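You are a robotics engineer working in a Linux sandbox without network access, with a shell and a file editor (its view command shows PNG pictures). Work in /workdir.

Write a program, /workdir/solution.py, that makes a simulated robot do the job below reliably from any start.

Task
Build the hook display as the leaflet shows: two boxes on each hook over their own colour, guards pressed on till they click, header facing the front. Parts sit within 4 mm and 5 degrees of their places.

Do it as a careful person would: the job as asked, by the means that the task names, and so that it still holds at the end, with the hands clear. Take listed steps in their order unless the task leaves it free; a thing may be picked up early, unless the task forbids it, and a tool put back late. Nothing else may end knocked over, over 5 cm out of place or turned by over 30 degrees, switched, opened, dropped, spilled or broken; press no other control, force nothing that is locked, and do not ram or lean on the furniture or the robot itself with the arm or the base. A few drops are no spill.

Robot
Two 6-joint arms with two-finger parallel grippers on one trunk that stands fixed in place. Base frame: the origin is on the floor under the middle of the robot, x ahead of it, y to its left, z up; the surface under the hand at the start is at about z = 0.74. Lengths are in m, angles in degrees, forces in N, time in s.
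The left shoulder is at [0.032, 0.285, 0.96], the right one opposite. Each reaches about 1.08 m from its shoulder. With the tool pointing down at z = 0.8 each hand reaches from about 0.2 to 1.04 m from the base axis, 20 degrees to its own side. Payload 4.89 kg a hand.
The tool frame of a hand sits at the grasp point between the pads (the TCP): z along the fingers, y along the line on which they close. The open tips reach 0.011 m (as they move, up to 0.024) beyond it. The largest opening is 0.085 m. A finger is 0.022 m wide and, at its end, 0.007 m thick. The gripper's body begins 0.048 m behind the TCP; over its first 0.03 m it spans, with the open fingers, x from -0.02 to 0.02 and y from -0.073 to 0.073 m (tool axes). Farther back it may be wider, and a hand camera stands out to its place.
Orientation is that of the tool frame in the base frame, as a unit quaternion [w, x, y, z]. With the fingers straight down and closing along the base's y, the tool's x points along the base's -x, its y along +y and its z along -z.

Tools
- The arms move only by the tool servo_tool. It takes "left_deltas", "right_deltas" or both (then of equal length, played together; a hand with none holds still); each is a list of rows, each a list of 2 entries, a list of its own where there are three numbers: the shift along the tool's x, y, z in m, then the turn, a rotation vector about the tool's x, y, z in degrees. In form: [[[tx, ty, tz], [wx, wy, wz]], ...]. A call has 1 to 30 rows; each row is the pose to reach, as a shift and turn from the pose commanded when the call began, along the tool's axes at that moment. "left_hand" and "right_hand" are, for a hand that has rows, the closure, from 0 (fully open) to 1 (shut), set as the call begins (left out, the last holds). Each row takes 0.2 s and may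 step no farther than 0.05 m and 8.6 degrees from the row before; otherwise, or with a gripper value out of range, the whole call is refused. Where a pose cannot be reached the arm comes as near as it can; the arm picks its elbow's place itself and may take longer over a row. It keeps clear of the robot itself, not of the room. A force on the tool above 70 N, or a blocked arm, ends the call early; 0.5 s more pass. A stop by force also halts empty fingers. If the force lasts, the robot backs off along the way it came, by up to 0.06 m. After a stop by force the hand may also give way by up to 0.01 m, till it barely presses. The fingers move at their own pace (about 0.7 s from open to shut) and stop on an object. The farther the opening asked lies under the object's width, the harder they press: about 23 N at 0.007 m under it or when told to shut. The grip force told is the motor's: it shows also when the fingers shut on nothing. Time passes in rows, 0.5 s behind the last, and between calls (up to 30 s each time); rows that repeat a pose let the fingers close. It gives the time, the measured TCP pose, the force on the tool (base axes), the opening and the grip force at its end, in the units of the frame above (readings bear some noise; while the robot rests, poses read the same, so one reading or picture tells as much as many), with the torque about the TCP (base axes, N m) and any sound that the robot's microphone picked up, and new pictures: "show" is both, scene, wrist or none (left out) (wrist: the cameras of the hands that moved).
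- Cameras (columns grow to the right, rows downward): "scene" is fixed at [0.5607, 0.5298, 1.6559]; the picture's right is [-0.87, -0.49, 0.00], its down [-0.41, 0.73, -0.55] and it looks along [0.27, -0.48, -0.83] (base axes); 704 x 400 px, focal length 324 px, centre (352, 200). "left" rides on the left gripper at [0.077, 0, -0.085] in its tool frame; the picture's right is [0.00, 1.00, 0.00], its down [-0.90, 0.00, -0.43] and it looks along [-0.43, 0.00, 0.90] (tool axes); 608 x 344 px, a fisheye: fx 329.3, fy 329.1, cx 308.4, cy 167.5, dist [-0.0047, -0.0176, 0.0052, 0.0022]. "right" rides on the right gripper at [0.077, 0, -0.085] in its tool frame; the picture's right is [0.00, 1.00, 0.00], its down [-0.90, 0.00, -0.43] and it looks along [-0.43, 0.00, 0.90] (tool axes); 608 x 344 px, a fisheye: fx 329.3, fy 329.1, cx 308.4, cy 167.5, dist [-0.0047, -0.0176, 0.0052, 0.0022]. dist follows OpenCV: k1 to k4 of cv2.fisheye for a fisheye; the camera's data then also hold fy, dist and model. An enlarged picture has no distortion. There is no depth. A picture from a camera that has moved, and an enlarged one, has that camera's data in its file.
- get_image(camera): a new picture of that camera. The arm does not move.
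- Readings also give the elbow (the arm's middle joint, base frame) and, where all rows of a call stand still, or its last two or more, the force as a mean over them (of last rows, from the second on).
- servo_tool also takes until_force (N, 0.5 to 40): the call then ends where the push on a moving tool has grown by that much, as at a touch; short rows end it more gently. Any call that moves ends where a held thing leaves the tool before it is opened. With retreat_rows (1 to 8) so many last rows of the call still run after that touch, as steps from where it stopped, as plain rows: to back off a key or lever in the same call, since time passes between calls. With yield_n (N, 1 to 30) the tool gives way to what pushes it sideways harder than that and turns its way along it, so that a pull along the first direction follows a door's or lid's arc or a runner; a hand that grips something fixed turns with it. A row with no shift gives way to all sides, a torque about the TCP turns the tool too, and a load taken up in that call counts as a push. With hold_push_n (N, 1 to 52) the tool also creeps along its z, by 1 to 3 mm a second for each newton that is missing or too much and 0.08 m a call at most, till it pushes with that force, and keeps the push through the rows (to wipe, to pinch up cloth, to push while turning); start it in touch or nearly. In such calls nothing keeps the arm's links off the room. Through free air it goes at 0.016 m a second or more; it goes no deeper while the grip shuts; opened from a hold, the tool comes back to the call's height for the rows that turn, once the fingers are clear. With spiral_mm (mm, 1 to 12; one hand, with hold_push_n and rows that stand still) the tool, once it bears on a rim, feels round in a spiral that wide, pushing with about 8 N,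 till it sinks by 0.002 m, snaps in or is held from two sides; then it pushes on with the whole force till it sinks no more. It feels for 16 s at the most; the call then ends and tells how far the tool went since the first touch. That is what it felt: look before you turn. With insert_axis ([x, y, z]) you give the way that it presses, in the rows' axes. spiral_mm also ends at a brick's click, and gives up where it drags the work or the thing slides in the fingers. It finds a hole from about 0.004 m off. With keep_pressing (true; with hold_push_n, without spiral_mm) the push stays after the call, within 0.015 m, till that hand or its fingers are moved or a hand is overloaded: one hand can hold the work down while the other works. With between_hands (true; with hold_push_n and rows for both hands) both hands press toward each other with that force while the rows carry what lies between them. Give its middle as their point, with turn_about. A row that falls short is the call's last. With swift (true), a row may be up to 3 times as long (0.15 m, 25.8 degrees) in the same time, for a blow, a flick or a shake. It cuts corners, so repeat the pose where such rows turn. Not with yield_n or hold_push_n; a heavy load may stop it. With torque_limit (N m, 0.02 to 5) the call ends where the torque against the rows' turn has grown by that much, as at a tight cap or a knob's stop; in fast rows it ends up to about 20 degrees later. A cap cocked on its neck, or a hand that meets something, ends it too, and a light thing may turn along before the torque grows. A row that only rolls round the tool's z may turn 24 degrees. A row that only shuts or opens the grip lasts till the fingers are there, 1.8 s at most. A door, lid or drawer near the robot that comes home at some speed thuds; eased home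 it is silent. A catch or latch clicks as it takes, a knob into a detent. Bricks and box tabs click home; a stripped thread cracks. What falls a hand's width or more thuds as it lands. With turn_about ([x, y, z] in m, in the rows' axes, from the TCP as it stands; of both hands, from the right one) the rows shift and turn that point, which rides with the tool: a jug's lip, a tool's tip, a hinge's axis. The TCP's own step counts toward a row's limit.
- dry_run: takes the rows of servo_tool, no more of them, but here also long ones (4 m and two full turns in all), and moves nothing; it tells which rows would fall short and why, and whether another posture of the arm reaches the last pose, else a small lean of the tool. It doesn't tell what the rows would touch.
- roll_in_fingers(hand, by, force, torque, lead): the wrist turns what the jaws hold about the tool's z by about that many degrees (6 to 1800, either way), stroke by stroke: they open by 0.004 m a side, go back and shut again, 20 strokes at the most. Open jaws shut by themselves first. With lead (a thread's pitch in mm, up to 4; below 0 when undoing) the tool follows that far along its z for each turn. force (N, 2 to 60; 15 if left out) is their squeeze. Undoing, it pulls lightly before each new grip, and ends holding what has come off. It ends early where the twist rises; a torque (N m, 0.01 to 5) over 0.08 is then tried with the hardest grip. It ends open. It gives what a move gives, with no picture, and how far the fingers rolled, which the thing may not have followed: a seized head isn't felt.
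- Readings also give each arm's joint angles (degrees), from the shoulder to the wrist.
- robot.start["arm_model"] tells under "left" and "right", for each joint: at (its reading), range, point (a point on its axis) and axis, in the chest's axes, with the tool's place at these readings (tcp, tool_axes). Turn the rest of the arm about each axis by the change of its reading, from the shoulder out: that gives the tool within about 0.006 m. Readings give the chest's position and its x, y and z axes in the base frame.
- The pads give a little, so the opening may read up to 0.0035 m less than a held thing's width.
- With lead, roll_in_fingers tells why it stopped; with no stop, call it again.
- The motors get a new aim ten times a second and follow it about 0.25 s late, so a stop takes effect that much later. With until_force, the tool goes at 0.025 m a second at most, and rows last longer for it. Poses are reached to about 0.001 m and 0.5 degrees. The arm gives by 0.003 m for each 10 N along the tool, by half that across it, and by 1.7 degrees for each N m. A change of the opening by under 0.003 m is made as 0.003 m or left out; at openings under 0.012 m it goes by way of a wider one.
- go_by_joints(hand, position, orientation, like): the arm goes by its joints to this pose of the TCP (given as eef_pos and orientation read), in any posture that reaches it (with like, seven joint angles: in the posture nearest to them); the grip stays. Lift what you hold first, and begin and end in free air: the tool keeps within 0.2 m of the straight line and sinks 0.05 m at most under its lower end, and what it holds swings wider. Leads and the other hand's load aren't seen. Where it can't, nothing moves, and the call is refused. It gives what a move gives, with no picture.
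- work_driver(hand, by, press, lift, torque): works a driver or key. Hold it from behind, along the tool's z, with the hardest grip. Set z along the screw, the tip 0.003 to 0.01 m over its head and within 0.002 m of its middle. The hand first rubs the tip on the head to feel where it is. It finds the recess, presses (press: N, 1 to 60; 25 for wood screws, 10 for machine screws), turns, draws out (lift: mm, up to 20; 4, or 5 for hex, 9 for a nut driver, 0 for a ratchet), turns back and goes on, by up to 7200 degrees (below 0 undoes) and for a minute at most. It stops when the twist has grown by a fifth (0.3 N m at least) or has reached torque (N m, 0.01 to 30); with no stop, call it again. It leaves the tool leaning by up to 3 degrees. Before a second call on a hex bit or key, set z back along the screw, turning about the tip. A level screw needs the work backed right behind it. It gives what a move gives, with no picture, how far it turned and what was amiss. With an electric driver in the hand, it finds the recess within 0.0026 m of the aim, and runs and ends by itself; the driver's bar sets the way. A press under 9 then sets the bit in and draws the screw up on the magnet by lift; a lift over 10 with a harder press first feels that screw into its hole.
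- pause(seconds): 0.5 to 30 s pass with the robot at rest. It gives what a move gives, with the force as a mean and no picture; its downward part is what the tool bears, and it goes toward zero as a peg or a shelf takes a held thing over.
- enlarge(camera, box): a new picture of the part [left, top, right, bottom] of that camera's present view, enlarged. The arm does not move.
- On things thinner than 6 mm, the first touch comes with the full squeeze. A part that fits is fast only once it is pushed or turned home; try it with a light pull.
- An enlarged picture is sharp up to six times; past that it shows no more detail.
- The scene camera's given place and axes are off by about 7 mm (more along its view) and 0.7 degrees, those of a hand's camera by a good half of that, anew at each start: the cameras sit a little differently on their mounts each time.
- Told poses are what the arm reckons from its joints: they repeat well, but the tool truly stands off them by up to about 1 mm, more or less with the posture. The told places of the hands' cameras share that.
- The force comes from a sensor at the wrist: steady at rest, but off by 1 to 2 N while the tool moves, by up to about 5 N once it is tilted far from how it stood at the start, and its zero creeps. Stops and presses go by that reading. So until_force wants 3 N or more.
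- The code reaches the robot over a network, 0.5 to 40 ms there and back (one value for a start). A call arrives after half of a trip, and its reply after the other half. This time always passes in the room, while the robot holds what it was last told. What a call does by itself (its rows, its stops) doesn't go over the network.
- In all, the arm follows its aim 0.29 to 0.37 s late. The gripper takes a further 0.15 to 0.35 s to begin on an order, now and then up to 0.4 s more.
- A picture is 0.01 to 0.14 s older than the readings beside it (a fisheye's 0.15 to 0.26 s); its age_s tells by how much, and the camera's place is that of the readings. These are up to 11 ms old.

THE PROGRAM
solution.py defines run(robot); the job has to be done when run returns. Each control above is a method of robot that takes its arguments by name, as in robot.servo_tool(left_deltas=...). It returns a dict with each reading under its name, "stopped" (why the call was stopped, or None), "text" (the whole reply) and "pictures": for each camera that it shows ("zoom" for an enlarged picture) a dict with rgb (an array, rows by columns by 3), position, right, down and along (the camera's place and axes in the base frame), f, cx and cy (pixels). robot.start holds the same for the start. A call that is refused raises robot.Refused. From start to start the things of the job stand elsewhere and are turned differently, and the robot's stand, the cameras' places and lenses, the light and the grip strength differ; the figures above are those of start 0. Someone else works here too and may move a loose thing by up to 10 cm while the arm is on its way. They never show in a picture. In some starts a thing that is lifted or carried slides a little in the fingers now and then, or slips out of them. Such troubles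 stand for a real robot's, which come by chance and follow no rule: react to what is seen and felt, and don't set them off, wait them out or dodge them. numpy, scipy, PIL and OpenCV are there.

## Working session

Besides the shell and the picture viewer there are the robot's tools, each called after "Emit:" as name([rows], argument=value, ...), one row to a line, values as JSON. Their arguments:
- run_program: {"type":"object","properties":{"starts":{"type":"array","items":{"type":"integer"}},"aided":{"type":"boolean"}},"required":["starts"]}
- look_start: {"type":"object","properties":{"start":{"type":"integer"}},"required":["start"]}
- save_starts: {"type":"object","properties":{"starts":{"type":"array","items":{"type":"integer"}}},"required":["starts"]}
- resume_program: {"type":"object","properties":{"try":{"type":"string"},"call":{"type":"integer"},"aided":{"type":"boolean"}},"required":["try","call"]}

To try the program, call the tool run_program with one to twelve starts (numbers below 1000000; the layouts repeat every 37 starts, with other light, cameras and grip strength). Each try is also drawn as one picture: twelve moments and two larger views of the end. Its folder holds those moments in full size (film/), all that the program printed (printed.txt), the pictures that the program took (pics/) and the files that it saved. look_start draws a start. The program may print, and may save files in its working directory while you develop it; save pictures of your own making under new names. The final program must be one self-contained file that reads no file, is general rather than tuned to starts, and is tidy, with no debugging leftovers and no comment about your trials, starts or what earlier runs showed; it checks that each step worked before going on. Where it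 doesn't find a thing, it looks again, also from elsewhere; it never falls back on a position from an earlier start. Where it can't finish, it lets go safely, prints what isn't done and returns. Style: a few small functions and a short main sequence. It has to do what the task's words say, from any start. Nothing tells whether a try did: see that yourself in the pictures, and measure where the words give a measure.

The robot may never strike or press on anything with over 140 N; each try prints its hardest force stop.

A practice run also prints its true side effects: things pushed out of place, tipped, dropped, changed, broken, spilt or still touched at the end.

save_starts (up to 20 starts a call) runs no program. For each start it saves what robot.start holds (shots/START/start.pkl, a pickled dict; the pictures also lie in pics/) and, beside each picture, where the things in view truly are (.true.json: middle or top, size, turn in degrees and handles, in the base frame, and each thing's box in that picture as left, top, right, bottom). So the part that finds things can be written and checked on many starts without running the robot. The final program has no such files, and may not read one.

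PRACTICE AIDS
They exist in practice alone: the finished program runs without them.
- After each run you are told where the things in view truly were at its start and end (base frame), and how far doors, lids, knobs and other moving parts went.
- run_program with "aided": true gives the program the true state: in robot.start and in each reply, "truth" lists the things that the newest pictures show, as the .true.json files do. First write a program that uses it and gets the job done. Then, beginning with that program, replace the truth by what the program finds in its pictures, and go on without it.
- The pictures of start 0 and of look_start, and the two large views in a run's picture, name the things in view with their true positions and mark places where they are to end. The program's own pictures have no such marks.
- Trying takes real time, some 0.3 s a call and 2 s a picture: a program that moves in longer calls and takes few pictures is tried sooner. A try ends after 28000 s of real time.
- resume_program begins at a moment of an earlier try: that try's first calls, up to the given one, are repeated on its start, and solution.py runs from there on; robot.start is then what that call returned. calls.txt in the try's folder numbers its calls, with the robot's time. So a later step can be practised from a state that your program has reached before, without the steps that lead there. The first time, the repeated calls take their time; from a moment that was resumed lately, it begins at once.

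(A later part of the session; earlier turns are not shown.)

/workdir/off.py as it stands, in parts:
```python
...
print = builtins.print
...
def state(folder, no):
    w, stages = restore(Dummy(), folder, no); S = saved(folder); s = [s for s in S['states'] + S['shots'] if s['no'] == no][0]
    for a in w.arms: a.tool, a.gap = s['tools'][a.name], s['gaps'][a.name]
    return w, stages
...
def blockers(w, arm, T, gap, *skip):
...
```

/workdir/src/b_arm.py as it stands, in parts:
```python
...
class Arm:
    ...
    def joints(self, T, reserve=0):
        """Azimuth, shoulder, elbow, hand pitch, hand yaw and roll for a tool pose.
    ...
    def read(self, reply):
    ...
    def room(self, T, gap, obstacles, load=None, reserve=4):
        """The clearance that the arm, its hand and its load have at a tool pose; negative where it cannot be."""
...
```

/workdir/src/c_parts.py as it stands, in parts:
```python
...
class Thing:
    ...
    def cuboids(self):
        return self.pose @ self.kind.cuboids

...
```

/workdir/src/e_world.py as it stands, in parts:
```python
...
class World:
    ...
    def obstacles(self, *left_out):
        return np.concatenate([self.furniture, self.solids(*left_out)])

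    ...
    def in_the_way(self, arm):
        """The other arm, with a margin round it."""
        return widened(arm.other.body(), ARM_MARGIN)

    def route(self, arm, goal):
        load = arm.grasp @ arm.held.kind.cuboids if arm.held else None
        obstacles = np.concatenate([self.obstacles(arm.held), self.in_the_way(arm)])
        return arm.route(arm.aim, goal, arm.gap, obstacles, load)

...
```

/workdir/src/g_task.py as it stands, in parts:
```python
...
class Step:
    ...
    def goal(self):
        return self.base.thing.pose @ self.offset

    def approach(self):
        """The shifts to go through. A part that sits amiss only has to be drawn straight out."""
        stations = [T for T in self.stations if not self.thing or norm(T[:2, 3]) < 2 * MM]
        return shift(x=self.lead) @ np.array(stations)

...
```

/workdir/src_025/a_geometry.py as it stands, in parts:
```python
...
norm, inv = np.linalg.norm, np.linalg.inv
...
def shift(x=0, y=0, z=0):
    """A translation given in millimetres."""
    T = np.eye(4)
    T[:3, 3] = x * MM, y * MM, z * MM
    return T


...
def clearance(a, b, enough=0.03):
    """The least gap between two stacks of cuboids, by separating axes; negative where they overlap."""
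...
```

```bash
cd /workdir && cat off.py && cat src/d_vision.py
```

```text
# offline access to saved states of a try
import pickle, glob, json, time, sys, os, builtins
os.chdir('/tmp')
for f in sorted(glob.glob('/workdir/src/[a-h]_*.py')) + ['/workdir/src/z_debug.py']: exec(compile(open(f).read(), f, 'exec'))
print = builtins.print
def _log(*a):
    if VERBOSE: print(*a)
VERBOSE = False
class Dummy:
    start = pickle.load(open('/workdir/shots/0/start.pkl', 'rb'))
@functools.cache
def saved(folder): return pickle.load(open(f'/workdir/runs/{folder}/shots.pkl', 'rb'))
def state(folder, no):
    w, stages = restore(Dummy(), folder, no); S = saved(folder); s = [s for s in S['states'] + S['shots'] if s['no'] == no][0]
    for a in w.arms: a.tool, a.gap = s['tools'][a.name], s['gaps'][a.name]
    return w, stages
def view(w, folder, no):
    shots = saved(folder)['shots']; i = [s['no'] for s in shots].index(no); s = shots[i]
    files = sorted(glob.glob(f'/workdir/runs/{folder}/pics/*_zoom.png'), key=lambda f: int(f.split('/')[-1].split('_')[0]))
    rgb = cv2.imread(files[i - len(shots)])[..., ::-1]
    arm = w.arms[s['arm'] == 'right']; arm.white_balance = s['balance']
    v = View(dict(s['pic'], rgb=rgb, position=apply(s['tools'][s['arm']], CAMERA_PLACE)), arm, s['body']); v.rgb = np.ascontiguousarray(rgb); v.no = no; v.truth = s['truth']; return v
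def draw(view, things, scale=1, crop=None):
    im = cv2.resize(view.rgb, None, fx=scale, fy=scale, interpolation=cv2.INTER_CUBIC)
    for t in things:
        s = visible_samples(t.kind, t.pose, view, np.concatenate([NOTHING] + [o.cuboids() for o in things if o is not t]))
        if not len(s): continue
        a, b = (view.project(apply(t.pose, t.kind.points[s] + d * t.kind.tangents[s]))[0] for d in (-0.0008, 0.0008))
        for p, q in zip(a, b): cv2.line(im, *(tuple((((e + .5) * scale - .5) * 16).astype(int).tolist()) for e in (p, q)), (255, 0, 255), 1, cv2.LINE_AA, 4)
    if crop is not None:
        c = (view.project(np.array(crop[0])[None])[0][0] * scale).astype(int); h = crop[1]
        im = np.pad(im, ((2000, 2000), (2000, 2000), (0, 0)))[c[1] + 2000 - h:c[1] + 2000 + h, c[0] + 2000 - h:c[0] + 2000 + h]
    return im
def sheet(ims, cols, scale=1):
    ims = list(ims)
    while len(ims) % cols: ims.append(np.zeros_like(ims[0]))
    m = np.vstack([np.hstack(ims[i:i + cols]) for i in range(0, len(ims), cols)])
    cv2.imwrite('/workdir/v/m.png', cv2.resize(m, None, fx=scale, fy=scale, interpolation=cv2.INTER_AREA)[:, :, ::-1])
def blockers(w, arm, T, gap, *skip):
    q = arm.joints(T)
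    if q is None: return 'unreachable'
    H = np.concatenate([T @ hand_cuboids(round(gap, 3)), arm.links(q)]); out = []
    for t in [t for t in w.things if t not in skip] + [None]:
        C = w.furniture if t is None else t.cuboids()
        c = [(clearance(H[i:i + 1], C), i) for i in range(len(H))]
        if min(c)[0] < 0.002: out.append((t.kind.name if t else 'furniture', round(min(c)[0] * 1e3, 1), min(c)[1]))
    return out
def grid(ims, cols, width=520):
    ims = [cv2.resize(im, (width, int(width * im.shape[0] / im.shape[1])), interpolation=cv2.INTER_AREA) for im in ims]
    h = max(i.shape[0] for i in ims); sheet([np.pad(i, ((0, h - i.shape[0]), (0, 0), (0, 0))) for i in ims], cols)

# ---------------------------------------------------------------- seeing

#            hue (degrees), saturation, brightness
COLOURS = {'red': ((-18, 11), (0.38, 1), (0.1, 1)), 'orange': ((15, 30), (0.58, 1), (0.2, 1)),
           'wood': ((26, 40), (0.3, 0.62), (0.15, 1)), 'yellow': ((38, 56), (0.5, 1), (0.15, 1)),
           'teal': ((170, 199), (0.33, 1), (0.1, 1)), 'blue': ((208, 228), (0.46, 1), (0.08, 1)),
           'dark': ((-30, 330), (0, 0.5), (0, 0.48)), 'any': ((-30, 330), (0, 1), (0, 1))}
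DIRECTIONS = 12


def sample(image, pixels):
    """Interpolated values of an image at an (n, m, 2) array of pixel positions."""
    return cv2.remap(image, pixels.astype(np.float32), None, cv2.INTER_LINEAR)


def white_balance(rgb):
    """Gains that take out a camera's colour cast, from a picture that shows mostly the pale table."""
    pale = (rgb[..., 1] > np.median(rgb[..., 1])) & (rgb.min(2) > 0.7 * rgb.max(2))
    table = np.median(rgb[pale], axis=0)
    return (np.array([1, 1, 0.925]) * table[1] / table).astype(np.float32)


class View:
    """A picture from a hand's camera, with its edges and colours."""

    def __init__(self, picture, arm, robot_body):
        self.arm = arm
        self.robot_body = robot_body[norm(robot_body[:, :3, 3] - picture['position'], axis=1) > 0.045]
        self.f, self.middle = picture['f'], np.array([picture['cx'], picture['cy']]) - 0.5
        self.told = camera_pose(picture)
        rgb = cv2.GaussianBlur(np.asarray(picture['rgb'], np.float32) / 255, (0, 0), 0.9)
        if arm.white_balance is None:
            arm.white_balance = white_balance(rgb)
        rgb = np.minimum(rgb * arm.white_balance, 1)
        self.size = np.array(rgb.shape[1::-1])
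        self.hsv = cv2.cvtColor(rgb, cv2.COLOR_RGB2HSV)
        self.hsv[..., 0] = (self.hsv[..., 0] + 30) % 360 - 30
        self.lab = cv2.cvtColor(rgb, cv2.COLOR_RGB2LAB)
        dx, dy = (cv2.Sobel(self.lab, cv2.CV_32F, *order, scale=1 / 8) for order in ((1, 0), (0, 1)))
        xx, xy, yy = (dx * dx).sum(2), (dx * dy).sum(2), (dy * dy).sum(2)
        angle = np.arctan2(2 * xy, xx - yy) / 2
        strength = np.sqrt((xx + yy + np.hypot(xx - yy, 2 * xy)) / 2)
        self.noise = max(0.2, float(np.percentile(strength, 40)))
        slopes = [(100 * strength * f(angle)).astype(np.int16) for f in (np.cos, np.sin)]
        self.edges = cv2.Canny(*slopes, 250 * self.noise, 450 * self.noise, L2gradient=True) > 0
        self.edge_direction = (angle / np.pi + 0.5) * DIRECTIONS
        self.distances = {}

    def camera(self, mount_error=None):
        error = self.arm.mount_error if mount_error is None else mount_error
        return self.told @ pose(error[:3], error[3:])

    def project(self, points, mount_error=None):
        """Pixel positions of points, and the size of a pixel at each of them."""
        local = apply(inv(self.camera(mount_error)), points)
        scale = np.maximum(local[..., 2], 0.01) / self.f
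        return local[..., :2] / scale[..., None] + self.middle, scale

    def sees(self, points, cuboids):
        """Which points are in the picture and hidden neither by the robot nor by the cuboids."""
        pixels, _ = self.project(points)
        seen = np.all((pixels > 3) & (pixels < self.size - 4), axis=1)
        seen[seen] = ~behind(self.camera()[:3, 3], points[seen], np.concatenate([self.robot_body, cuboids])).any(0)
        return seen

    def mask(self, colour):
        return cv2.inRange(self.hsv, *np.array(COLOURS[colour], float).T).astype(np.float32) / 255

    def edge_distances(self, colour):
        """For each direction, every pixel's distance to the nearest such edge beside that colour."""
        if colour not in self.distances:
            near = cv2.dilate(cv2.medianBlur(self.mask(colour), 3), np.ones((5, 5))) > 0
            maps = []
            for k in range(DIRECTIONS):
                aligned = np.abs((self.edge_direction - k + DIRECTIONS / 2) % DIRECTIONS - DIRECTIONS / 2) < 1.2
                maps.append(cv2.distanceTransform((~(self.edges & near & aligned)).astype(np.uint8), cv2.DIST_L2, 3))
            self.distances[colour] = np.minimum(maps, 255).astype(np.uint8)
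        return self.distances[colour]


def visible_samples(kind, place, view, others):
    """The edge samples of a part that this view shows."""
    eye = apply(inv(place), view.camera()[:3, 3])
    samples = np.flatnonzero(kind.showing(eye, slice(None)))
    own = behind(eye, kind.points[samples], kind.cuboids) & (np.arange(len(kind.cuboids))[:, None] != kind.part[samples])
    samples = samples[~own.any(0)]
    return samples[view.sees(apply(place, kind.points[samples]), others)]


def likeness(kind, places, sights, width):
    """For each candidate pose, the share of the part's edges that the pictures show, to within width."""
    hits, total = np.zeros(len(places)), np.zeros(len(places))
    for view, samples in sights:
        local = (inv(view.camera()) @ places).astype(np.float32)
        points = apply(local, kind.points[samples].astype(np.float32))
        tangents = kind.tangents[samples].astype(np.float32) @ local[:, :3, :3].swapaxes(1, 2)
        depth = np.maximum(points[..., 2], 0.01)
        x, y = points[..., 0] / depth, points[..., 1] / depth
        angle = np.arctan2(tangents[..., 1] - y * tangents[..., 2], tangents[..., 0] - x * tangents[..., 2])
        u, v = (np.rint(c * view.f + m).astype(int) for c, m in zip((x, y), view.middle))
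        shown = kind.showing(inv(local)[:, :3, 3], samples) & (u >= 0) & (u < view.size[0]) & (v >= 0) & (v < view.size[1])
        direction = np.rint(angle * (DIRECTIONS / np.pi)).astype(int) % DIRECTIONS
        distance = view.edge_distances(kind.colour)[direction, v * shown, u * shown]
        hits += (shown * np.maximum(0, 1 - (distance / (width * view.f / depth + 1.5)) ** 2)).sum(1)
        total += shown.sum(1)
    return hits / (total + 3)


def nudged(place, steps, frame):
    """The pose after small shifts along the axes of a frame and turns about them."""
    return frame @ pose(steps[..., :3], steps[..., 3:]) @ inv(frame) @ place


def freedom(x=0.0, y=0.0, z=0.0, about_x=0.0, about_y=0.0, about_z=0.0):
    """How far a pose may be off, in millimetres and degrees."""
    return np.concatenate([np.array([x, y, z]) * MM, np.radians([about_x, about_y, about_z])]) + 1e-6


def search(kind, place, views, others, spread, frame, tries=300):
    """The step from this pose that fits the pictures best, by a shrinking random search."""
    rng = np.random.default_rng(1)
    mean, covariance = np.zeros(6), np.diag(spread ** 2)
    for width in np.geomspace(max(1.5 * MM, 0.7 * spread[:3].max()), 0.8 * MM, 4):
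        now = nudged(place, mean, frame)
        sights = [(view, visible_samples(kind, now, view, others)[:110]) for view in views]
        for _ in range(2):
            steps = np.vstack([mean, rng.multivariate_normal(mean, covariance, tries)])
            scores = likeness(kind, nudged(place, steps, frame), sights, width) - 0.004 * ((steps / spread) ** 2).sum(1)
            best = steps[np.argsort(-scores)[:tries // 15]]
            mean, covariance = best[:3].mean(0), 0.25 * covariance + 0.9 * np.cov(best.T)
    return mean


def matches(kind, place, view, others, reach):
    """Pairs the part's visible edge samples with the nearest strong edges across them in the picture."""
    samples = visible_samples(kind, place, view, others)
    if len(samples) < 3:
        return None
    points = kind.points[samples]
    pixels, scale = view.project(apply(place, points))
    along = unit(view.project(apply(place, points + MM * kind.tangents[samples]))[0] - pixels)
    across = along[:, ::-1] * [1, -1]
    offsets = np.linspace(-1, 1, 25) * (reach / scale[:, None] + 2)
    line = pixels[:, None] + offsets[..., None] * across[:, None]
    slope = norm(sum(sample(view.lab, line + (0.7 * across + t * along)[:, None])
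                     - sample(view.lab, line - (0.7 * across - t * along)[:, None]) for t in (-1, 0, 1)), axis=-1) / 4.2
    peaks = (slope[:, 1:-1] > slope[:, :-2]) & (slope[:, 1:-1] >= slope[:, 2:]) & (slope[:, 1:-1] > 2.5 * view.noise)
    rank = peaks * np.sqrt(slope[:, 1:-1]) * np.exp(-1.2 * np.linspace(-1, 1, 25)[1:-1] ** 2)
    rows = np.flatnonzero(peaks.any(1))
    best = rank[rows].argmax(1) + 1
    left, top, right = (slope[rows, best + k] for k in (-1, 0, 1))
    offset = offsets[rows, best] + (offsets[rows, 1] - offsets[rows, 0]) * (right - left) / (2 * (2 * top - left - right))
    weight = across[rows] / np.hypot(0.6, 0.25 * MM / scale[rows, None])
    return view, points[rows], pixels[rows] + offset[:, None] * across[rows], weight


def misfit(pairs, place, mount_error=None):
    """Robust residuals of matched edge samples."""
    view, points, pixels, weight = pairs
    error = ((view.project(apply(place, points), mount_error)[0] - pixels) * weight).sum(1)
    return 0.5 * np.sign(error) * np.sqrt(np.log1p(error ** 2))


def refine(kind, place, views, others, spread, frame, step=0.0):
    """Fits a pose to the edges with sub-pixel precision, starting with a step that makes it nearly right."""
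    step = step / spread
    for reach in (1.6 * MM, 0.9 * MM):
        now = nudged(place, step * spread, frame)
        found = [pairs for view in views if (pairs := matches(kind, now, view, others, reach))]
        step = least_squares(lambda s: np.concatenate(
            [s] + [misfit(pairs, nudged(place, s * spread, frame)) for pairs in found]), step, max_nfev=12).x
    return nudged(place, step * spread, frame)


def quality(kind, place, views, others):
    """The share of the part's visible edges that are found just where they should be."""
    sights = [(view, visible_samples(kind, place, view, others)) for view in views]
    return likeness(kind, place[None], sights, 0.8 * MM)[0]


def fit(kind, place, views, others, spread, frame=None):
    """The best pose near this one and its quality. The spread is about the part's centre, or in the given frame."""
    frame = pose(apply(place, kind.centre)) if frame is None else frame
    place = refine(kind, place, views, others, spread, frame, search(kind, place, views, others, spread, frame))
    return place, quality(kind, place, views, others)


def calibrate(arms, foot, views, others):
    """Fits the foot's pose and how each hand's camera sits on its mount to pictures of the foot."""
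    spread = np.concatenate([freedom(30, 30, about_z=10)] + [freedom(4, 4, 6, 0.4, 0.4, 0.4)] * len(arms))
    start, found = foot.pose, []

    def unpack(values):
        steps = (values * spread).reshape(-1, 6)
        return nudged(start, steps[0], start), dict(zip(arms, steps[1:]))

    def residuals(values):
        place, errors = unpack(values)
        return np.concatenate([values] + [misfit(pairs, place, errors[pairs[0].arm]) for pairs in found])

    for view in views:
        seen, score = fit(FOOT, start, [view], others, freedom(7, 7, 6, 0.5, 0.5, 1))
        if score > 0.4:
            found.append(matches(FOOT, seen, view, others, MM))
    values = least_squares(residuals, np.concatenate([np.zeros(6)] + [arm.mount_error for arm in arms]) / spread).x
    foot.pose, errors = unpack(values)
    for arm in arms:
        arm.mount_error = errors[arm]
    return len(found)


ON_TABLE = freedom(5, 5, about_z=7)
ASKEW = freedom(5, 5, 5, 9, 9, 9)


def promising(kind, spots, views, others):
    """The spots that show the part's colour, or edges if it has none, in most of the views that see them."""
    def signs(view):
        if kind.colour == 'any':
            return cv2.dilate(view.edges.astype(np.float32), np.ones((29, 29)))
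        return cv2.dilate(cv2.medianBlur(view.mask(kind.colour), 3), np.ones((9, 9)))

    hits = np.array([sample(signs(view), view.project(spots)[0][None])[0] > 0.5 for view in views])
    chosen = np.flatnonzero(hits.any(0))
    seen = np.array([view.sees(spots[chosen], others) for view in views])
    return chosen[(hits[:, chosen] & seen).sum(0) > 0.6 * seen.sum(0) + 0.3]


def guesses(kind, spots, views, others, postures, yaws):
    """Poses on the spots that roughly fit the pictures, the best first and no two alike."""
    found = []
    for posture in postures:
        chosen = spots[promising(kind, spots + apply(posture, kind.centre), views, others)]
        upright = abs(posture[2, 2]) > 0.99
        turns = turn(Z, [yaw for yaw in yaws if not upright or yaw < 360 / len(kind.twins)]) @ posture
        for cell in np.unique(chosen[:, :2] // 0.08, axis=0):
            near = chosen[np.all(chosen[:, :2] // 0.08 == cell, axis=1)]
            centres = near + apply(posture, kind.centre)
            sights = [(view, np.arange(min(150, len(kind.points)))) for view in views
                      if view.sees(centres, others).mean() > 0.4]
            places = (pose(near)[:, None] @ turns).reshape(-1, 4, 4)
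            scores = likeness(kind, places, sights, 5 * MM) * len(sights) / (len(sights) + 0.2)
            found += [(scores[i], places[i]) for i in np.argsort(-scores)[:40]]
    best = []
    for score, place in sorted(found, key=lambda item: -item[0]):
        if len(best) < 12 and not any(alike(kind, place, other, 0.02, 25) for other in best):
            best.append(place)
    return best


def alike(kind, A, B, distance, angle):
    """Whether two poses of a part are within a distance and an angle of each other, allowing for its symmetry."""
    if norm(apply(A, kind.centre) - apply(B, kind.centre)) > distance:
        return False
    return np.degrees(norm(rotvec_of(inv(A) @ B @ kind.twins), axis=1).min()) < angle + 180 / 24 * (len(kind.twins) > 2)


def find(kind, spots, views, others, count=1, postures=None, yaws=range(0, 360, 12), spreads=(ON_TABLE,)):
    """Up to count things of a kind that lie on the spots, the surest first. Each further spread has to fit better."""
    rough = guesses(kind, spots, views, others, postures or kind.postures, yaws)
    fitted = [(place, score - 0.1 * rank) for rank, spread in enumerate(spreads) for guess in rough[:3 + 3 * count]
              for place, score in [fit(kind, guess, views, others, spread)]]
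    found = []
    for place, score in sorted(fitted, key=lambda item: -item[1]):
        if len(found) < count and score > kind.least and clearance(place @ kind.cuboids, others) > -5 * MM:
            found.append(Thing(kind, place))
            others = np.concatenate([others, place @ kind.cuboids])
    return found


def spots_in(frame, x0, x1, y0, y1, step=6):
    """A grid of points on the table, with limits in millimetres from a frame."""
    x, y = np.meshgrid(np.arange(x0, x1, step), np.arange(y0, y1, step))
    return apply(frame, np.stack([x.ravel(), y.ravel(), np.zeros(x.size)], 1) * MM)
```

```bash
cd /workdir && awk '$1>=690 && $1<=730' runs/029_start87/log.txt | cut -c1-190; echo -----; awk '$1>=580 && $1<=612' runs/029_start89/log.txt | cut -c1-190
```

```text
695 1458s    find header [([965, -24, 747], 'E [0.5 0.7 0. ] tilt 100', [-1.0, -0.0, -0.2])]
695 1458s print evidence 0.434
695 1458s    lacking []
695 1458s >>> handover
695 1458s PICK header left grip 572 cost 9.8 [965.5 -24.3 747. ]
698 1473s    refit header [698] q 0.87 ok [-0.6 -0.1 -0.2] [-0.  -0.1 -0.1] E [-0.2  0.6 -0.2] tilt 100
704 1482s    gap 20.0 force [ 1.1 -1.1 -1.3]
705 1486s PICK header right grip 405 cost 5.7 [817.1 164.4 880.1]
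709 1492s    refit header [708, 709] q 0.74 ok [ 3.8 -0.4 -3.4] [ 0.1  7.2 -0.1] E [ 1.  -0.2 -1.4] tilt 54
714 1501s    stopped: row 1 (left hand): the held thing left the tool; the commanded pose is now the measu
714 1501s    open left [799.2 163.8 859.7] [-1.5 -1.   0.4]
717 1506s    gap 4.0 force [-0.1  1.8 -2.2]
718 1511s >>> Setback: the right arm has no free way.
718 1511s RECOVER
718 1511s >>> set down header
719 1512s >>> Could not set the header down there: the right arm has no free way.
719 1512s >>> set down header
720 1513s >>> Could not set the header down there: the right arm has no free way.
720 1513s >>> set down header
721 1515s >>> Could not set the header down there: the right arm has no free way.
721 1515s >>> set down header
722 1516s >>> Could not set the header down there: the right arm has no free way.
722 1516s >>> set down header
723 1517s >>> Could not set the header down there: the right arm has no free way.
724 1520s    stopped: row 14 (right hand): the force on the tool changed by as much as was asked; the comm
724 1520s    open right [820.9 159.6 812.2] [ 0.4  1.4 -0.3]
727 1527s    stopped: row 13 (right hand): the force on the tool changed by as much as was asked; the comm
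-----
580 1272s    gap 43.2 force [-0.1 -0.4  0.6]
583 1275s    refit panel [582, 583] q 0.92 ok [0.2 0.5 0. ] [ 0.   0.1 -0.2] E [0.3 0.7 1.4] tilt 1
583 1275s    refit red box [582, 583] q 0.78 ok [-0.7 -1.1  0. ] [-0.3  0.7 -0.8] E [-0.5  0.1  0.8] tilt 2
585 1278s    open right [ 810.6 -124.7  802.4] [-0.3 -0.4  1.2]
589 1281s    refit panel [588, 589] q 0.93 ok [0.1 0.3 0. ] [-0.  0.  0.] E [0.4 0.9 1.4] tilt 1
589 1281s    refit red box [588, 589] q 0.83 ok [ 0.4 -0.6 -0.8] [-0.  -0.8  0.2] E [ 0.1 -0.1  1.5] tilt 2
589 1281s CHECK rear red box [ 2.4 -0.3  0.8] 0.5 deg done
589 1281s PICK header right grip 396 cost 7.4 [906.2 103.4 768. ]
593 1293s    refit header [593] q 0.58 ok [ 0.8 -0.5 -0.1] [-0.2  0.2 -0. ] E [ 1.1 -0.1 -0.1] tilt 0
599 1303s    gap 4.0 force [ 1.5 -0.7 -2.1]
600 1304s >>> Setback: the right arm has no free way.
600 1304s RECOVER
600 1304s >>> set down header
602 1306s    refit header [602] q 0.52 ok [ 0.9 -1.4 -3.2] [ 0.3  1.2 -0.1] E [ 2.1 -1.9 -4.1] tilt 26
604 1310s    open right [906.2  83.9 743.8] [ 1.1 -0.7 -0.7]
```

```bash
cd /workdir && cat > t1.py <<'E'
exec(open('/workdir/off.py').read())
for folder,no in (('029_start87',718),('029_start89',600)):
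    w,st=state(folder,no)
    for a in w.arms:
        print(a.name,a.aim[:3,3]*1e3,a.gap,a.held and a.held.kind.name, None if a.joints(a.aim) is None else np.degrees(a.joints(a.aim)))
    a=w.arms[1]
    load=a.grasp@a.held.kind.cuboids
    obs=np.concatenate([w.obstacles(a.held),w.in_the_way(a)])
    print('start room',a.room(a.aim,a.gap,obs,load,0)*1e3, blockers(w,a,a.aim,a.gap,a.held), 'load', [(t.kind.name,round(clearance(a.aim@load,t.cuboids())*1e3,1)) for t in w.things if t is not a.held and clearance(a.aim@load,t.cuboids())<0.01], clearance(a.aim@load,w.furniture), clearance(a.aim@load,w.in_the_way(a)))
    step=st[-1][0]
    tools=step.goal()@step.approach()@inv(a.grasp)
    print('goal room',a.room(tools[0],a.gap,obs,load,0)*1e3, blockers(w,a,tools[0],a.gap,a.held), a.joints(tools[0]) is not None and np.degrees(a.joints(tools[0])))
    print(w.route(a,tools[0]) is not None, a.held.pose)
E
python3 t1.py
```

```text
left [ 500.  400. 1100.] 0.0308 None [ 15.1  -9.6 105.   -0.   90.  -15.1]
right [831.1  75.2 920.1] 0.004 header None
start room -inf unreachable load [] 0.03 0.03
goal room 9.999999999989846 [] [-0.1 41.7 57.1 -0.7 65.  89.8]
False [[ 1.   0.   0.2  0.8]
 [-0.   1.   0.   0.2]
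 [-0.2 -0.   1.   0.9]
 [ 0.   0.   0.   1. ]]
left [ 500.1  400.1 1099.9] 0.0 None [ 15.   -9.5 105.    0.   90.2 -15. ]
right [822.4 109.9 813. ] 0.004 header [ 35.   78.3  18.6  -6.9 124.8  28.3]
start room 5.504397909538897 [] load [('foot', np.float64(5.5))] 0.02751710791971189 0.03
goal room 9.999999999989962 [] [  3.7  43.5  54.2  -2.4  65.2 -85.9]
False [[-0.   1.   0.   0.9]
 [-0.9 -0.   0.4  0.1]
 [ 0.4 -0.   0.9  0.8]
 [ 0.   0.   0.   1. ]]
```

```bash
cd /workdir && cat > t1.py <<'E'
exec(open('/workdir/off.py').read())
for folder,no in (('029_start87',718),('029_start89',600)):
    w,st=state(folder,no)
    a=w.arms[1]
    for dz in (-20,-10,0,10,20,40):
        q=a.joints(shift(z=dz)@a.aim,-30); print(dz, None if q is None else np.degrees(q), None if q is None else np.degrees(q[1]+q[2]-q[3]))
E
python3 t1.py
```

```text
-20 [ 17.2  74.5   8.4   4.1  62.7 109.4] 78.8489329738907
-10 [ 17.2  76.9   2.1   4.1  62.7 109.4] 74.8869512593602
0 [ 17.2  77.2   0.    4.1  62.7 109.4] 73.11932605508625
10 [ 17.2  76.5   0.    4.1  62.7 109.4] 72.43908424046607
20 [ 17.2  75.8   0.    4.1  62.7 109.4] 71.7626986128288
40 [ 17.2  74.5   0.    4.1  62.7 109.4] 70.422106410133
-20 [ 35.   79.5  19.2  -6.9 124.8  28.3] 105.56829242544131
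-10 [ 35.   78.9  19.   -6.9 124.8  28.3] 104.72957351416115
0 [ 35.   78.3  18.6  -6.9 124.8  28.3] 103.83390101910904
10 [ 35.   77.9  18.1  -6.9 124.8  28.3] 102.87822583653995
20 [ 35.   77.4  17.5  -6.9 124.8  28.3] 101.85800934400547
40 [ 35.   76.8  15.9  -6.9 124.8  28.3] 99.59459696809498
```

```bash
cd /workdir && grep -E "CHECK (rear|front)|PICK|INSPECT|>>> Set|open (left|right)" runs/029_start90/log.txt | awk '$1>=600' | cut -c1-120 | head -120
```

```text
609 1247s    open right [837.7 -22.6 800.9] [-0.1  0.1 -0.7]
613 1250s CHECK front teal box [ 0.8 -0.1  0.4] 0.6 deg done
613 1250s PICK yellow box right grip 30 cost 3.4 [814.8 -97.4 846.5]
627 1270s    open right [837.  -97.8 800.7] [ 0.1  0.2 -1.4]
631 1273s CHECK front yellow box [ 0.5 -0.1  0.8] 0.3 deg done
631 1273s PICK red box right grip 30 cost 3.3 [ 813.3 -173.8  845.6]
645 1292s    open right [ 835.5 -174.4  801.3] [-0.1 -0.1 -0.9]
649 1295s CHECK front red box [1.5 0.  0.4] 0.1 deg done
649 1295s PICK header right grip 0 cost 0.9 [ 966.1 -202.6  768. ]
664 1323s    open right [ 884.2 -100.7  921.4] [-0.9  1.   0.1]
668 1326s INSPECT
679 1350s CHECK front red box [ 0.7 -0.  -0.3] 0.2 deg done
679 1350s CHECK front yellow box [ 0.2 -0.2  0.1] 0.5 deg done
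679 1350s CHECK front teal box [ 0.3 -0.2  0.6] 1.4 deg done
679 1350s CHECK rear red box [-1.1 -0.  -0.1] 0.3 deg done
679 1350s CHECK rear yellow box [-2.6 -0.1 -0. ] 1.2 deg done
679 1350s CHECK rear teal box [-1.6 -0.5  0.7] 0.6 deg done
```

```bash
cd /workdir && grep -E "CHECK (rear|front)|PICK|INSPECT|>>> Set|open (left|right)" runs/029_start90/log.txt | awk '$1>=430 && $1<612' | cut -c1-100 | sed -E 's/ +/ /g'; echo; for s in 86 87 88 89; do echo == $s; grep -E "CHECK (rear|front)|PICK|INSPECT|>>> Set" runs/029_start$s/log.txt | tail -42 | sed -E 's/ +/ /g; s/^ //; s/[0-9]+s //; s/CHECK //; s/ box//; s/\[ ?([-0-9.]+) .*/\1/; s/grip.*//' | tr '\n' '|' | cut -c1-1100; echo; done
```

```text
446 938s open right [ 814.7 -174. 884.7] [-18.4 0.1 0.1]
448 941s open left None [ 0.1 -1.4 0.3]
452 944s PICK header right grip 42 cost 1.2 [ 958.6 -202.4 768. ]
464 972s >>> Setback: the header was dropped.
464 972s open right None [-1.4 0.9 -0.8]
482 1010s INSPECT
492 1034s CHECK front red box [-5.5 0.3 0.5] 0.1 deg NOT DONE
492 1034s CHECK front yellow box [-4.3 0.2 0.9] 0.4 deg NOT DONE
492 1034s CHECK front teal box [-3.8 -0.1 1. ] 0.3 deg NOT DONE
492 1034s CHECK rear red box [-6.3 0.1 0.3] 0.6 deg NOT DONE
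492 1034s CHECK rear yellow box [-6.2 -0.3 0.1] 2.8 deg NOT DONE
492 1034s CHECK rear teal box [-5.4 -0.1 0.7] 0.8 deg NOT DONE
498 1055s PICK teal box right grip 30 cost 4.0 [853.5 -22.4 847.2]
512 1080s open right [863.1 -22. 802.1] [-0.4 -0.3 -0.8]
516 1084s CHECK rear teal box [ 0.4 -0.9 0.5] 0.8 deg done
516 1084s PICK yellow box right grip 30 cost 4.0 [852. -98.2 847.2]
528 1099s >>> Setback: the yellow box does not show in the fingers.
529 1101s open right [851.3 -99.5 801.5] [-0.6 -0.3 0. ]
547 1144s INSPECT
557 1166s CHECK front red box [-19.1 0.2 -0.2] 0.3 deg NOT DONE
557 1166s CHECK front yellow box [ 1.2 -1. 0. ] 6.2 deg NOT DONE
557 1166s CHECK front teal box [-19.1 -0.2 0.6] 0.3 deg NOT DONE
557 1166s CHECK rear red box [-21.4 0. -0.1] 0.3 deg NOT DONE
557 1166s CHECK rear yellow box gone NOT DONE
557 1166s CHECK rear teal box [-1.7 -0.4 0.7] 0.2 deg done
557 1166s CHECK rear yellow box [-43.6 0.1 0.2] 0.4 deg NOT DONE
557 1166s PICK yellow box right grip 30 cost 3.9 [835.1 -99.8 846.5]
572 1196s open right [861.6 -97.7 801.9] [-0.5 -0.2 -0.8]
576 1199s CHECK rear yellow box [ 1.6 -0.2 -0.2] 0.8 deg done
576 1199s PICK red box right grip 34 cost 3.9 [ 835.6 -173.8 846.8]
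590 1217s open right [ 859.3 -174.3 802.1] [-0.5 0. -0.9]
594 1221s CHECK rear red box [ 2.1 -0. -0.7] 0.4 deg done
594 1221s PICK teal box right grip 30 cost 3.7 [815.4 -21.6 846.5]
609 1247s open right [837.7 -22.6 800.9] [-0.1 0.1 -0.7]

== 86
612 PICK teal left |632 front teal 0.9|632 PICK yellow right |652 front yellow 1.6|652 PICK red right |670 front red 1.2|670 >>> Setback: no part for the header has been found that can be |685 INSPECT|695 front red 0.9|695 front yellow 1.2|695 front teal -5.|695 rear red 0.3|695 rear yellow -0.8|695 rear teal -1.8|707 PICK red right |720 >>> Setback: the red does not show in the fingers.|741 INSPECT|751 front red -2.3|751 front yellow 1.2|751 front teal -5.1|751 rear red -2.5|751 rear yellow -1.|751 rear teal -1.9|773 PICK teal left |791 front teal 1.3|791 PICK red right |811 front red 1.2|811 >>> Setback: no part for the header has been found that can be |826 INSPECT|836 front red 0.8|836 front yellow -1.4|836 front teal 0.7|836 rear red -1.8|836 rear yellow -2.2|836 rear teal -1.7|836 INSPECT|846 front red 0.6|846 front yellow -1.3|846 front teal 0.7|846 rear red -1.7|846 rear yellow -1.9|846 rear teal -1.7|

== 87
755 front yellow -8.2|755 front teal -8.9|755 rear red -6.5|755 rear yellow -7.3|755 rear teal -4.3|765 PICK yellow right |783 rear yellow 2.|783 PICK red right |802 rear red 2.|802 PICK teal right |821 front teal 1.2|821 PICK yellow right |839 front yellow 0.6|839 PICK red right |857 front red 1.5|857 PICK header left |868 PICK header right |892 INSPECT|903 front red -0.2|903 front yellow -1.|903 front teal 0.8|903 rear red -1.9|903 rear yellow -3.3|903 rear teal -0.3|903 PICK yellow right |922 rear yellow 0.8|922 INSPECT|933 front red -0.1|933 front yellow -3.5|933 front teal 0.7|933 rear red -2.|933 rear yellow -0.6|933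 rear teal -0.4|933 PICK yellow right |952 front yellow 0.6|952 INSPECT|963 front red -0.1|963 front yellow 0.3|963 front teal 0.7|963 rear red -2.|963 rear yellow -1.5|963 rear teal -0.5|

== 88
559 INSPECT|569 front red -3.|569 front yellow -10.6|569 front teal 1.4|569 rear red -3.7|569 rear yellow -12.6|569 rear teal -0.9|579 PICK red right |597 rear red 1.2|597 PICK yellow right |615 rear yellow -0.6|615 PICK yellow right |633 front yellow 0.7|633 PICK guard right |658 PICK header left |670 >>> Setback: the header was dropped.|689 INSPECT|699 front red -3.2|699 front yellow -0.7|699 front teal 0.9|699 rear red -2.1|699 rear yellow -3.|699 rear teal -1.3|709 PICK header left |726 PICK header left |745 PICK header right |764 INSPECT|775 front red -2.8|775 front yellow -0.4|775 front teal 1.4|775 rear red -3.8|775 rear yellow -2.7|775 rear teal -0.9|775 PICK red right |794 rear red -0.7|794 INSPECT|805 front red -2.6|805 front yellow -0.4|805 front teal 1.3|805 rear red 0.1|805 rear yellow -2.7|805 rear teal -1.|

== 89
393 PICK guard right |401 >>> Setback: the fingers shut at 0.0 mm instead of 18 mm.|419 INSPECT|429 front red 0.1|429 front yellow 1.|429 front teal 1.3|429 rear red -0.2|429 rear yellow -1.4|429 rear teal 2.2|439 PICK guard right |465 PICK guard right |491 PICK guard left |519 PICK header right |531 >>> Setback: the header was dropped.|551 INSPECT|561 front red -2.7|561 front yellow -0.8|561 front teal -1.2|561 rear red -3.4|561 rear yellow -2.6|561 rear teal -1.|571 PICK red right |589 rear red 2.4|589 PICK header right |600 >>> Setback: the right arm has no free way.|621 INSPECT|631 front red -4.1|631 front yellow -0.7|631 front teal -1.4|631 rear red 2.2|631 rear yellow -2.6|631 rear teal -1.1|641 PICK red right |659 front red 1.|659 PICK header right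 |680 INSPECT|691 front red 0.8|691 front yellow -0.4|691 front teal -1.1|691 rear red -1.|691 rear yellow -2.2|691 rear teal -0.9|
```

```bash
cd /workdir && grep -n "met resistance" runs/029_start88/log.txt | head; n=$(grep -n "met resistance" runs/029_start88/log.txt | head -1 | cut -d: -f1); sed -n "$((n-20)),$((n+32))p" runs/029_start88/log.txt | cut -c1-150 | sed -E 's/ +/ /g'
```

```text
51:120 324s >>> The hook over teal met resistance; lining it up again.
240:495 1080s >>> The guard over red met resistance; lining it up again.
253:512 1108s >>> The guard over red met resistance; lining it up again.
265:528 1134s >>> The guard over red met resistance; lining it up again.
 67 160s open right None [-0.7 -2.4 -1.1]
 85 200s INSPECT
 95 225s refit foot [88, 90, 93, 95] q 0.89 ok [-0.7 -0.3 -0. ] [ 0. -0. 0.] E [-1.8 -0.3 -0. ] tilt 0
 95 225s refit panel [88, 90, 93, 95] q 0.91 ok [0.8 0.2 0.5] [ 0.1 -0.2 0.2] E [-1.6 -0.6 1.2] tilt 0
 95 225s CHECK panel [ 0.3 -0.1 0.7] 0.1 deg done
 95 225s near hook None
 95 225s near hook None
 95 225s near hook None
 95 225s near hook None
 95 225s find hook [([776, -300, 746], 'E [-2.6 1.2 -0.3] tilt 96', [0.1, -1.0, 0.0])]
105 281s near hook None
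105 281s find hook [([778, -300, 746], 'E [-0.8 1.1 -0.3] tilt 96', [0.1, -1.0, 0.0])]
105 281s lacking []
105 281s PICK hook right grip 8 cost 1.4 [ 836.2 -378. 780.2]
108 297s refit hook [108] q 0.88 ok [-0.2 0.7 -0. ] [ 0.2 -0.1 0.1] E [-2. 0.7 1.2] tilt 91
114 307s gap 4.6 force [-0.9 -2.2 -0.4]
119 321s refit panel [118, 119] q 0.93 ok [0.2 0.8 0. ] [-0. -0. 0.2] E [-1.3 0.2 1.2] tilt 0
119 321s refit hook [118, 119] q 0.81 ok [ 1.1 0.4 -0.7] [ 0.9 0.2 -0.7] E [-0.2 0.4 0.2] tilt 91
120 324s stopped: row 11 (right hand): the force on the tool changed by as much as was asked; the comm
120 324s at [0.1 0.1 6.3] [-0.9 -3. -0.2] [884.9 -23.6 932. ]
120 324s >>> The hook over teal met resistance; lining it up again.
124 328s refit panel [123, 124] q 0.89 ok [-0.4 0. -0. ] [ 0. -0.1 -0.1] E [-1.8 0.3 1.2] tilt 0
124 328s refit hook [123, 124] q 0.85 ok [-0.3 0.3 -0.1] [0.6 0.1 0.3] E [-1.1 1.4 0. ] tilt 91
126 332s open right [883.9 -23.9 915.9] [-1.9 -2.3 2.8]
130 336s refit panel [129, 130] q 0.88 ok [ 0.2 -0.2 0. ] [-0. 0. 0.] E [-1.5 0.1 1.2] tilt 0
130 336s refit hook [129, 130] q 0.94 ok [-0.1 0.2 -0.4] [ 0.2 -0.6 -0.2] E [-0.9 1.2 -0. ] tilt 91
130 336s CHECK hook over teal [ 0.8 0.1 -1. ] 0.4 deg done
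130 336s PICK hook right grip 8 cost 1.4 [ 846.3 -426.9 780.3]
133 342s refit hook [133] q 0.84 ok [ 0.2 0.5 -0.1] [0.1 0.1 0.3] E [-1.5 0.6 1.2] tilt 91
139 352s gap 4.6 force [-0.7 -2.1 -1.6]
143 357s refit panel [142, 143] q 0.94 ok [0.1 0.3 0. ] [-0. 0.1 0.1] E [-1.4 0.4 1.2] tilt 0
143 357s refit hook [142, 143] q 0.85 ok [ 0.8 0.7 -0.4] [ 1.1 0.1 -0.4] E [-0.8 1.2 0.5] tilt 91
145 362s stopped: row 3 (right hand): the force on the tool changed by as much as was asked; the comma
145 362s at [ 0.1 -0.4 10.7] [-0.4 -1.8 -0.3] [884.7 -99.9 925.8]
145 362s open right [884.7 -99.9 925.8] [-0.4 -1.8 -0.3]
149 365s refit panel [148, 149] q 0.86 ok [-0.4 0. -0. ] [ 0. -0.2 -0. ] E [-1.9 0.5 1.2] tilt 0
149 365s refit hook [148, 149] q 0.92 ok [-0.7 0.9 -9.9] [ 0. -0.5 -0.3] E [-0.4 0.9 0. ] tilt 91
149 365s CHECK hook over yellow [ 0.8 0.5 -0.9] 0.7 deg done
149 365s PICK hook right grip 196 cost 4.2 [ 778.2 -300.9 746.7]
152 374s refit hook [152] q 0.88 ok [-0.6 -1.3 0.1] [-0.2 0.1 -0.1] E [-1.4 -0.2 -0.2] tilt 96
158 384s gap 12.9 force [ 0.2 -0.5 -0.3]
158 384s >>> set down hook
160 387s refit hook [160] q 0.90 ok [-1.4 0.2 0.8] [-0.5 0.6 0.6] E [-2. 0.8 1. ] tilt 95
162 392s open right [ 767.4 -497.7 751.4] [-1.1 -0.6 2.9]
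164 395s PICK hook right grip 180 cost 6.5 [ 730.7 -521. 747.7]
167 400s refit hook [167] q 0.86 ok [-0.1 2.9 -0.2] [ 0.1 -0.1 -0.4] E [-2.4 3.9 0.5] tilt 96
173 410s gap 12.9 force [-0.7 -0.3 0.7]
177 416s refit panel [176, 177] q 0.89 ok [-0.1 0.8 -0. ] [-0. 0.1 0. ] E [-1.9 1.2 1.2] tilt 0
177 416s refit hook [176, 177] q 0.81 ok [-0. 2.9 -2.8] [ 1.2 -1.4 0.4] E [-1.1 1. 0.4] tilt 91
179 421s open right [ 884.1 -174.7 916.8] [1.1 0.3 3.9]
183 424s refit panel [182, 183] q 0.94 ok [-0.1 0.2 -0. ] [ 0. -0.1 -0.1] E [-2. 1.4 1.2] tilt 0
183 424s refit hook [182, 183] q 0.82 ok [-0.9 -0.1 -1.2] [-1.3 -1. -0.1] E [-0.9 1.5 -0.3] tilt 91
183 424s CHECK hook over red [ 0.4 -0.1 -1.3] 1.2 deg done
```

```bash
cd /workdir && sed -n "222,280p" runs/029_start88/log.txt | cut -c1-150 | sed -E 's/ +/ /g'
```

```text
463 1025s open right [812.9 -97.9 884.7] [-21. -5.3 2.3]
465 1029s open left None [ 1. -0.1 -1.2]
469 1032s refit panel [468, 469] q 0.81 ok [ 0. -0.8 0. ] [ 0. -0.1 -0. ] E [-1.1 0.6 1.2] tilt 1
469 1032s refit guard [468, 469] q 0.92 ok [-0.1 0.1 0.4] [ 0.2 -0.1 -0.1] E [-1. 1. 0.3] tilt 92
469 1032s CHECK guard over yellow [0.4 0.1 0.1] 0.2 deg done
469 1032s PICK guard right grip 0 cost 1.3 [ 694.9 -389.1 750. ]
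472 1041s refit guard [472] q 0.90 ok [ 2.3 -1.2 -0. ] [0.1 0. 0. ] E [-0.8 -0.3 -0. ] tilt 0
478 1050s gap 17.5 force [ 1.3 -0.7 0. ]
483 1059s refit panel [482, 483] q 0.72 ok [-0.3 1.3 -0. ] [-0. 0.1 0.1] E [-1.4 1.8 1.2] tilt 1
483 1059s refit guard [482, 483] q 0.54 ok [ 0.1 0.2 -1.1] [-0. 0.7 0.1] E [-1.1 -0.7 -2.6] tilt 92
484 1061s at [-0.5 -0.5 -0.2] [ 1.1 -3.5 -0.1] [ 785.4 -174.3 883. ]
488 1070s backstop left 110 [-0.6 -0.8 -2.1]
489 1072s at [-8. 1.5 1.1] [-21.8 -4.4 1.7] [ 811. -172.4 885. ]
490 1072s at [-8.5 0.3 0.7] [-21.8 -5. 1.5] [ 813.4 -173.6 884.7]
491 1073s at [-8.3 1. 1.1] [-22.3 -3.2 -0.1] [ 816.6 -173. 885.1]
492 1074s at [-0.1 0.9 -0.6] [ 0.6 -2.6 -0.1] [ 827.9 -173. 883.5]
493 1076s at [-0.2 0.1 0.3] [ 1.6 -4.1 -0.4] [ 785.8 -173.8 883.4]
493 1076s open left None [ 3.2 -0.2 0.3]
495 1080s >>> The guard over red met resistance; lining it up again.
496 1081s at [-0.2 0.1 0.3] [ 1.5 -4.1 -0.4] [ 785.8 -173.8 883.4]
500 1087s refit panel [499, 500] q 0.52 FAILED [0. 0. 0.] [-0. -0. 0.] E [-5.4 2.8 1.2] tilt 1
500 1087s refit panel [499, 500] q 0.74 ok [ 3.3 -0.5 0. ] [-0. 0.2 2.1] E [-2.1 2.3 1.2] tilt 1
500 1087s refit guard [499, 500] q 0.46 ok [0.7 3. 0.7] [ 0.2 -0.4 -0.1] E [ 7.6 0.3 -1. ] tilt 100
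501 1088s at [-0.5 -0.1 0.3] [ 1.2 -3.4 -0.5] [ 791.6 -178. 883.8]
505 1098s backstop left 110 [-1. -0.6 -1.6]
506 1100s at [-2.1 0.4 0. ] [-5.7 -4.9 -0.8] [ 823.1 -176.3 884.2]
507 1100s at [-4.5 0.2 0.3] [-12.6 -5.5 0.2] [ 823.7 -176.4 884.6]
508 1101s at [-6.6 0.1 0.2] [-18.2 -6. 0.4] [ 824.5 -176.4 884.5]
509 1102s at [-7.6 0.1 0.4] [-20.9 -7.3 0.5] [ 826.5 -176.3 884.8]
510 1104s at [ 0.1 0.2 -0.1] [ 1.8 -3.2 -0.6] [ 792.3 -177.6 883.5]
510 1104s open left None [ 0.5 0.2 -1.4]
512 1108s >>> The guard over red met resistance; lining it up again.
513 1108s at [ 0.2 0.2 -0. ] [ 1.8 -2.9 -0.5] [ 792.4 -177.6 883.5]
517 1114s refit panel [516, 517] q 0.77 ok [ 1.6 -0.1 0. ] [-0. 0.2 0.6] E [-1.5 2.2 1.2] tilt 1
517 1114s refit guard [516, 517] q 0.40 FAILED [0. 0. 0.] [-0. -0. 0.] E [ 8.5 1.1 -0.7] tilt 99
517 1114s refit guard [516, 517] q 0.50 ok [-8.6 -1.5 1. ] [ 1.2 -9.6 -18.2] E [-0.1 -0.4 0.3] tilt 99
518 1116s at [ 0.1 -0.1 -0. ] [ 1.4 -2.5 0.3] [ 794.8 -178. 884.9]
522 1125s backstop left 110 [-0.8 0.2 -1.8]
523 1127s at [-3.2 -0. -0.2] [-10.2 -5.2 0.4] [ 824.4 -176.4 885.2]
524 1128s at [-5. -0.4 0. ] [-15.5 -5. 1.1] [ 825.7 -176.7 885.5]
525 1128s at [ 0.3 0.1 -0.6] [ 1.6 -2.3 -0.7] [ 834. -176. 884.9]
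526 1131s at [ 0.3 -0.1 0.4] [ 2.2 -2.7 -0.3] [ 795. -178. 885.2]
526 1131s open left None [-0.7 0.2 -2. ]
528 1134s >>> The guard over red met resistance; lining it up again.
529 1135s at [ 0.3 -0. 0.2] [ 1.8 -2.8 -0.2] [ 795. -177.9 885. ]
533 1141s refit panel [532, 533] q 0.72 ok [1.4 0.5 0. ] [-0. 0.3 0.5] E [-2.2 2.7 1.2] tilt 1
533 1141s refit guard [532, 533] q 0.51 ok [-5.2 3.4 -1. ] [ 0. 0.1 -0.7] E [-1.9 -2.7 0.7] tilt 104
534 1142s at [-0.2 0. -0.1] [ 1.7 -2.2 -0.5] [ 796.9 -180.3 883.2]
538 1151s backstop left 102 [-1. 0.5 -1.4]
539 1153s heard: thud
539 1153s >>> Setback: the guard slipped out of the fingers.
539 1153s RECOVER
539 1153s open left None [ 5.5 -0.1 0.7]
541 1157s open right None [-1.1 -1.9 4.1]
559 1194s INSPECT
569 1219s refit panel [562, 564, 567, 569] q 0.42 FAILED [0. 0. 0.] [-0. -0. -0.] E [4.1 2.8 1.2] tilt 1
569 1219s refit panel [562, 564, 567, 569] q 0.75 ok [-5.2 -2.9 -0. ] [ 0.2 -1.1 -3.5] E [-1.1 -0.1 1.2] tilt 1
569 1219s refit guard [562, 564, 567, 569] q 0.95 ok [ 0. -0. 0.2] [-0.2 0.1 0.1] E [-1. 0.3 0. ] tilt 92
569 1219s CHECK guard over yellow [0.5 0. 0.1] 0.0 deg done
```

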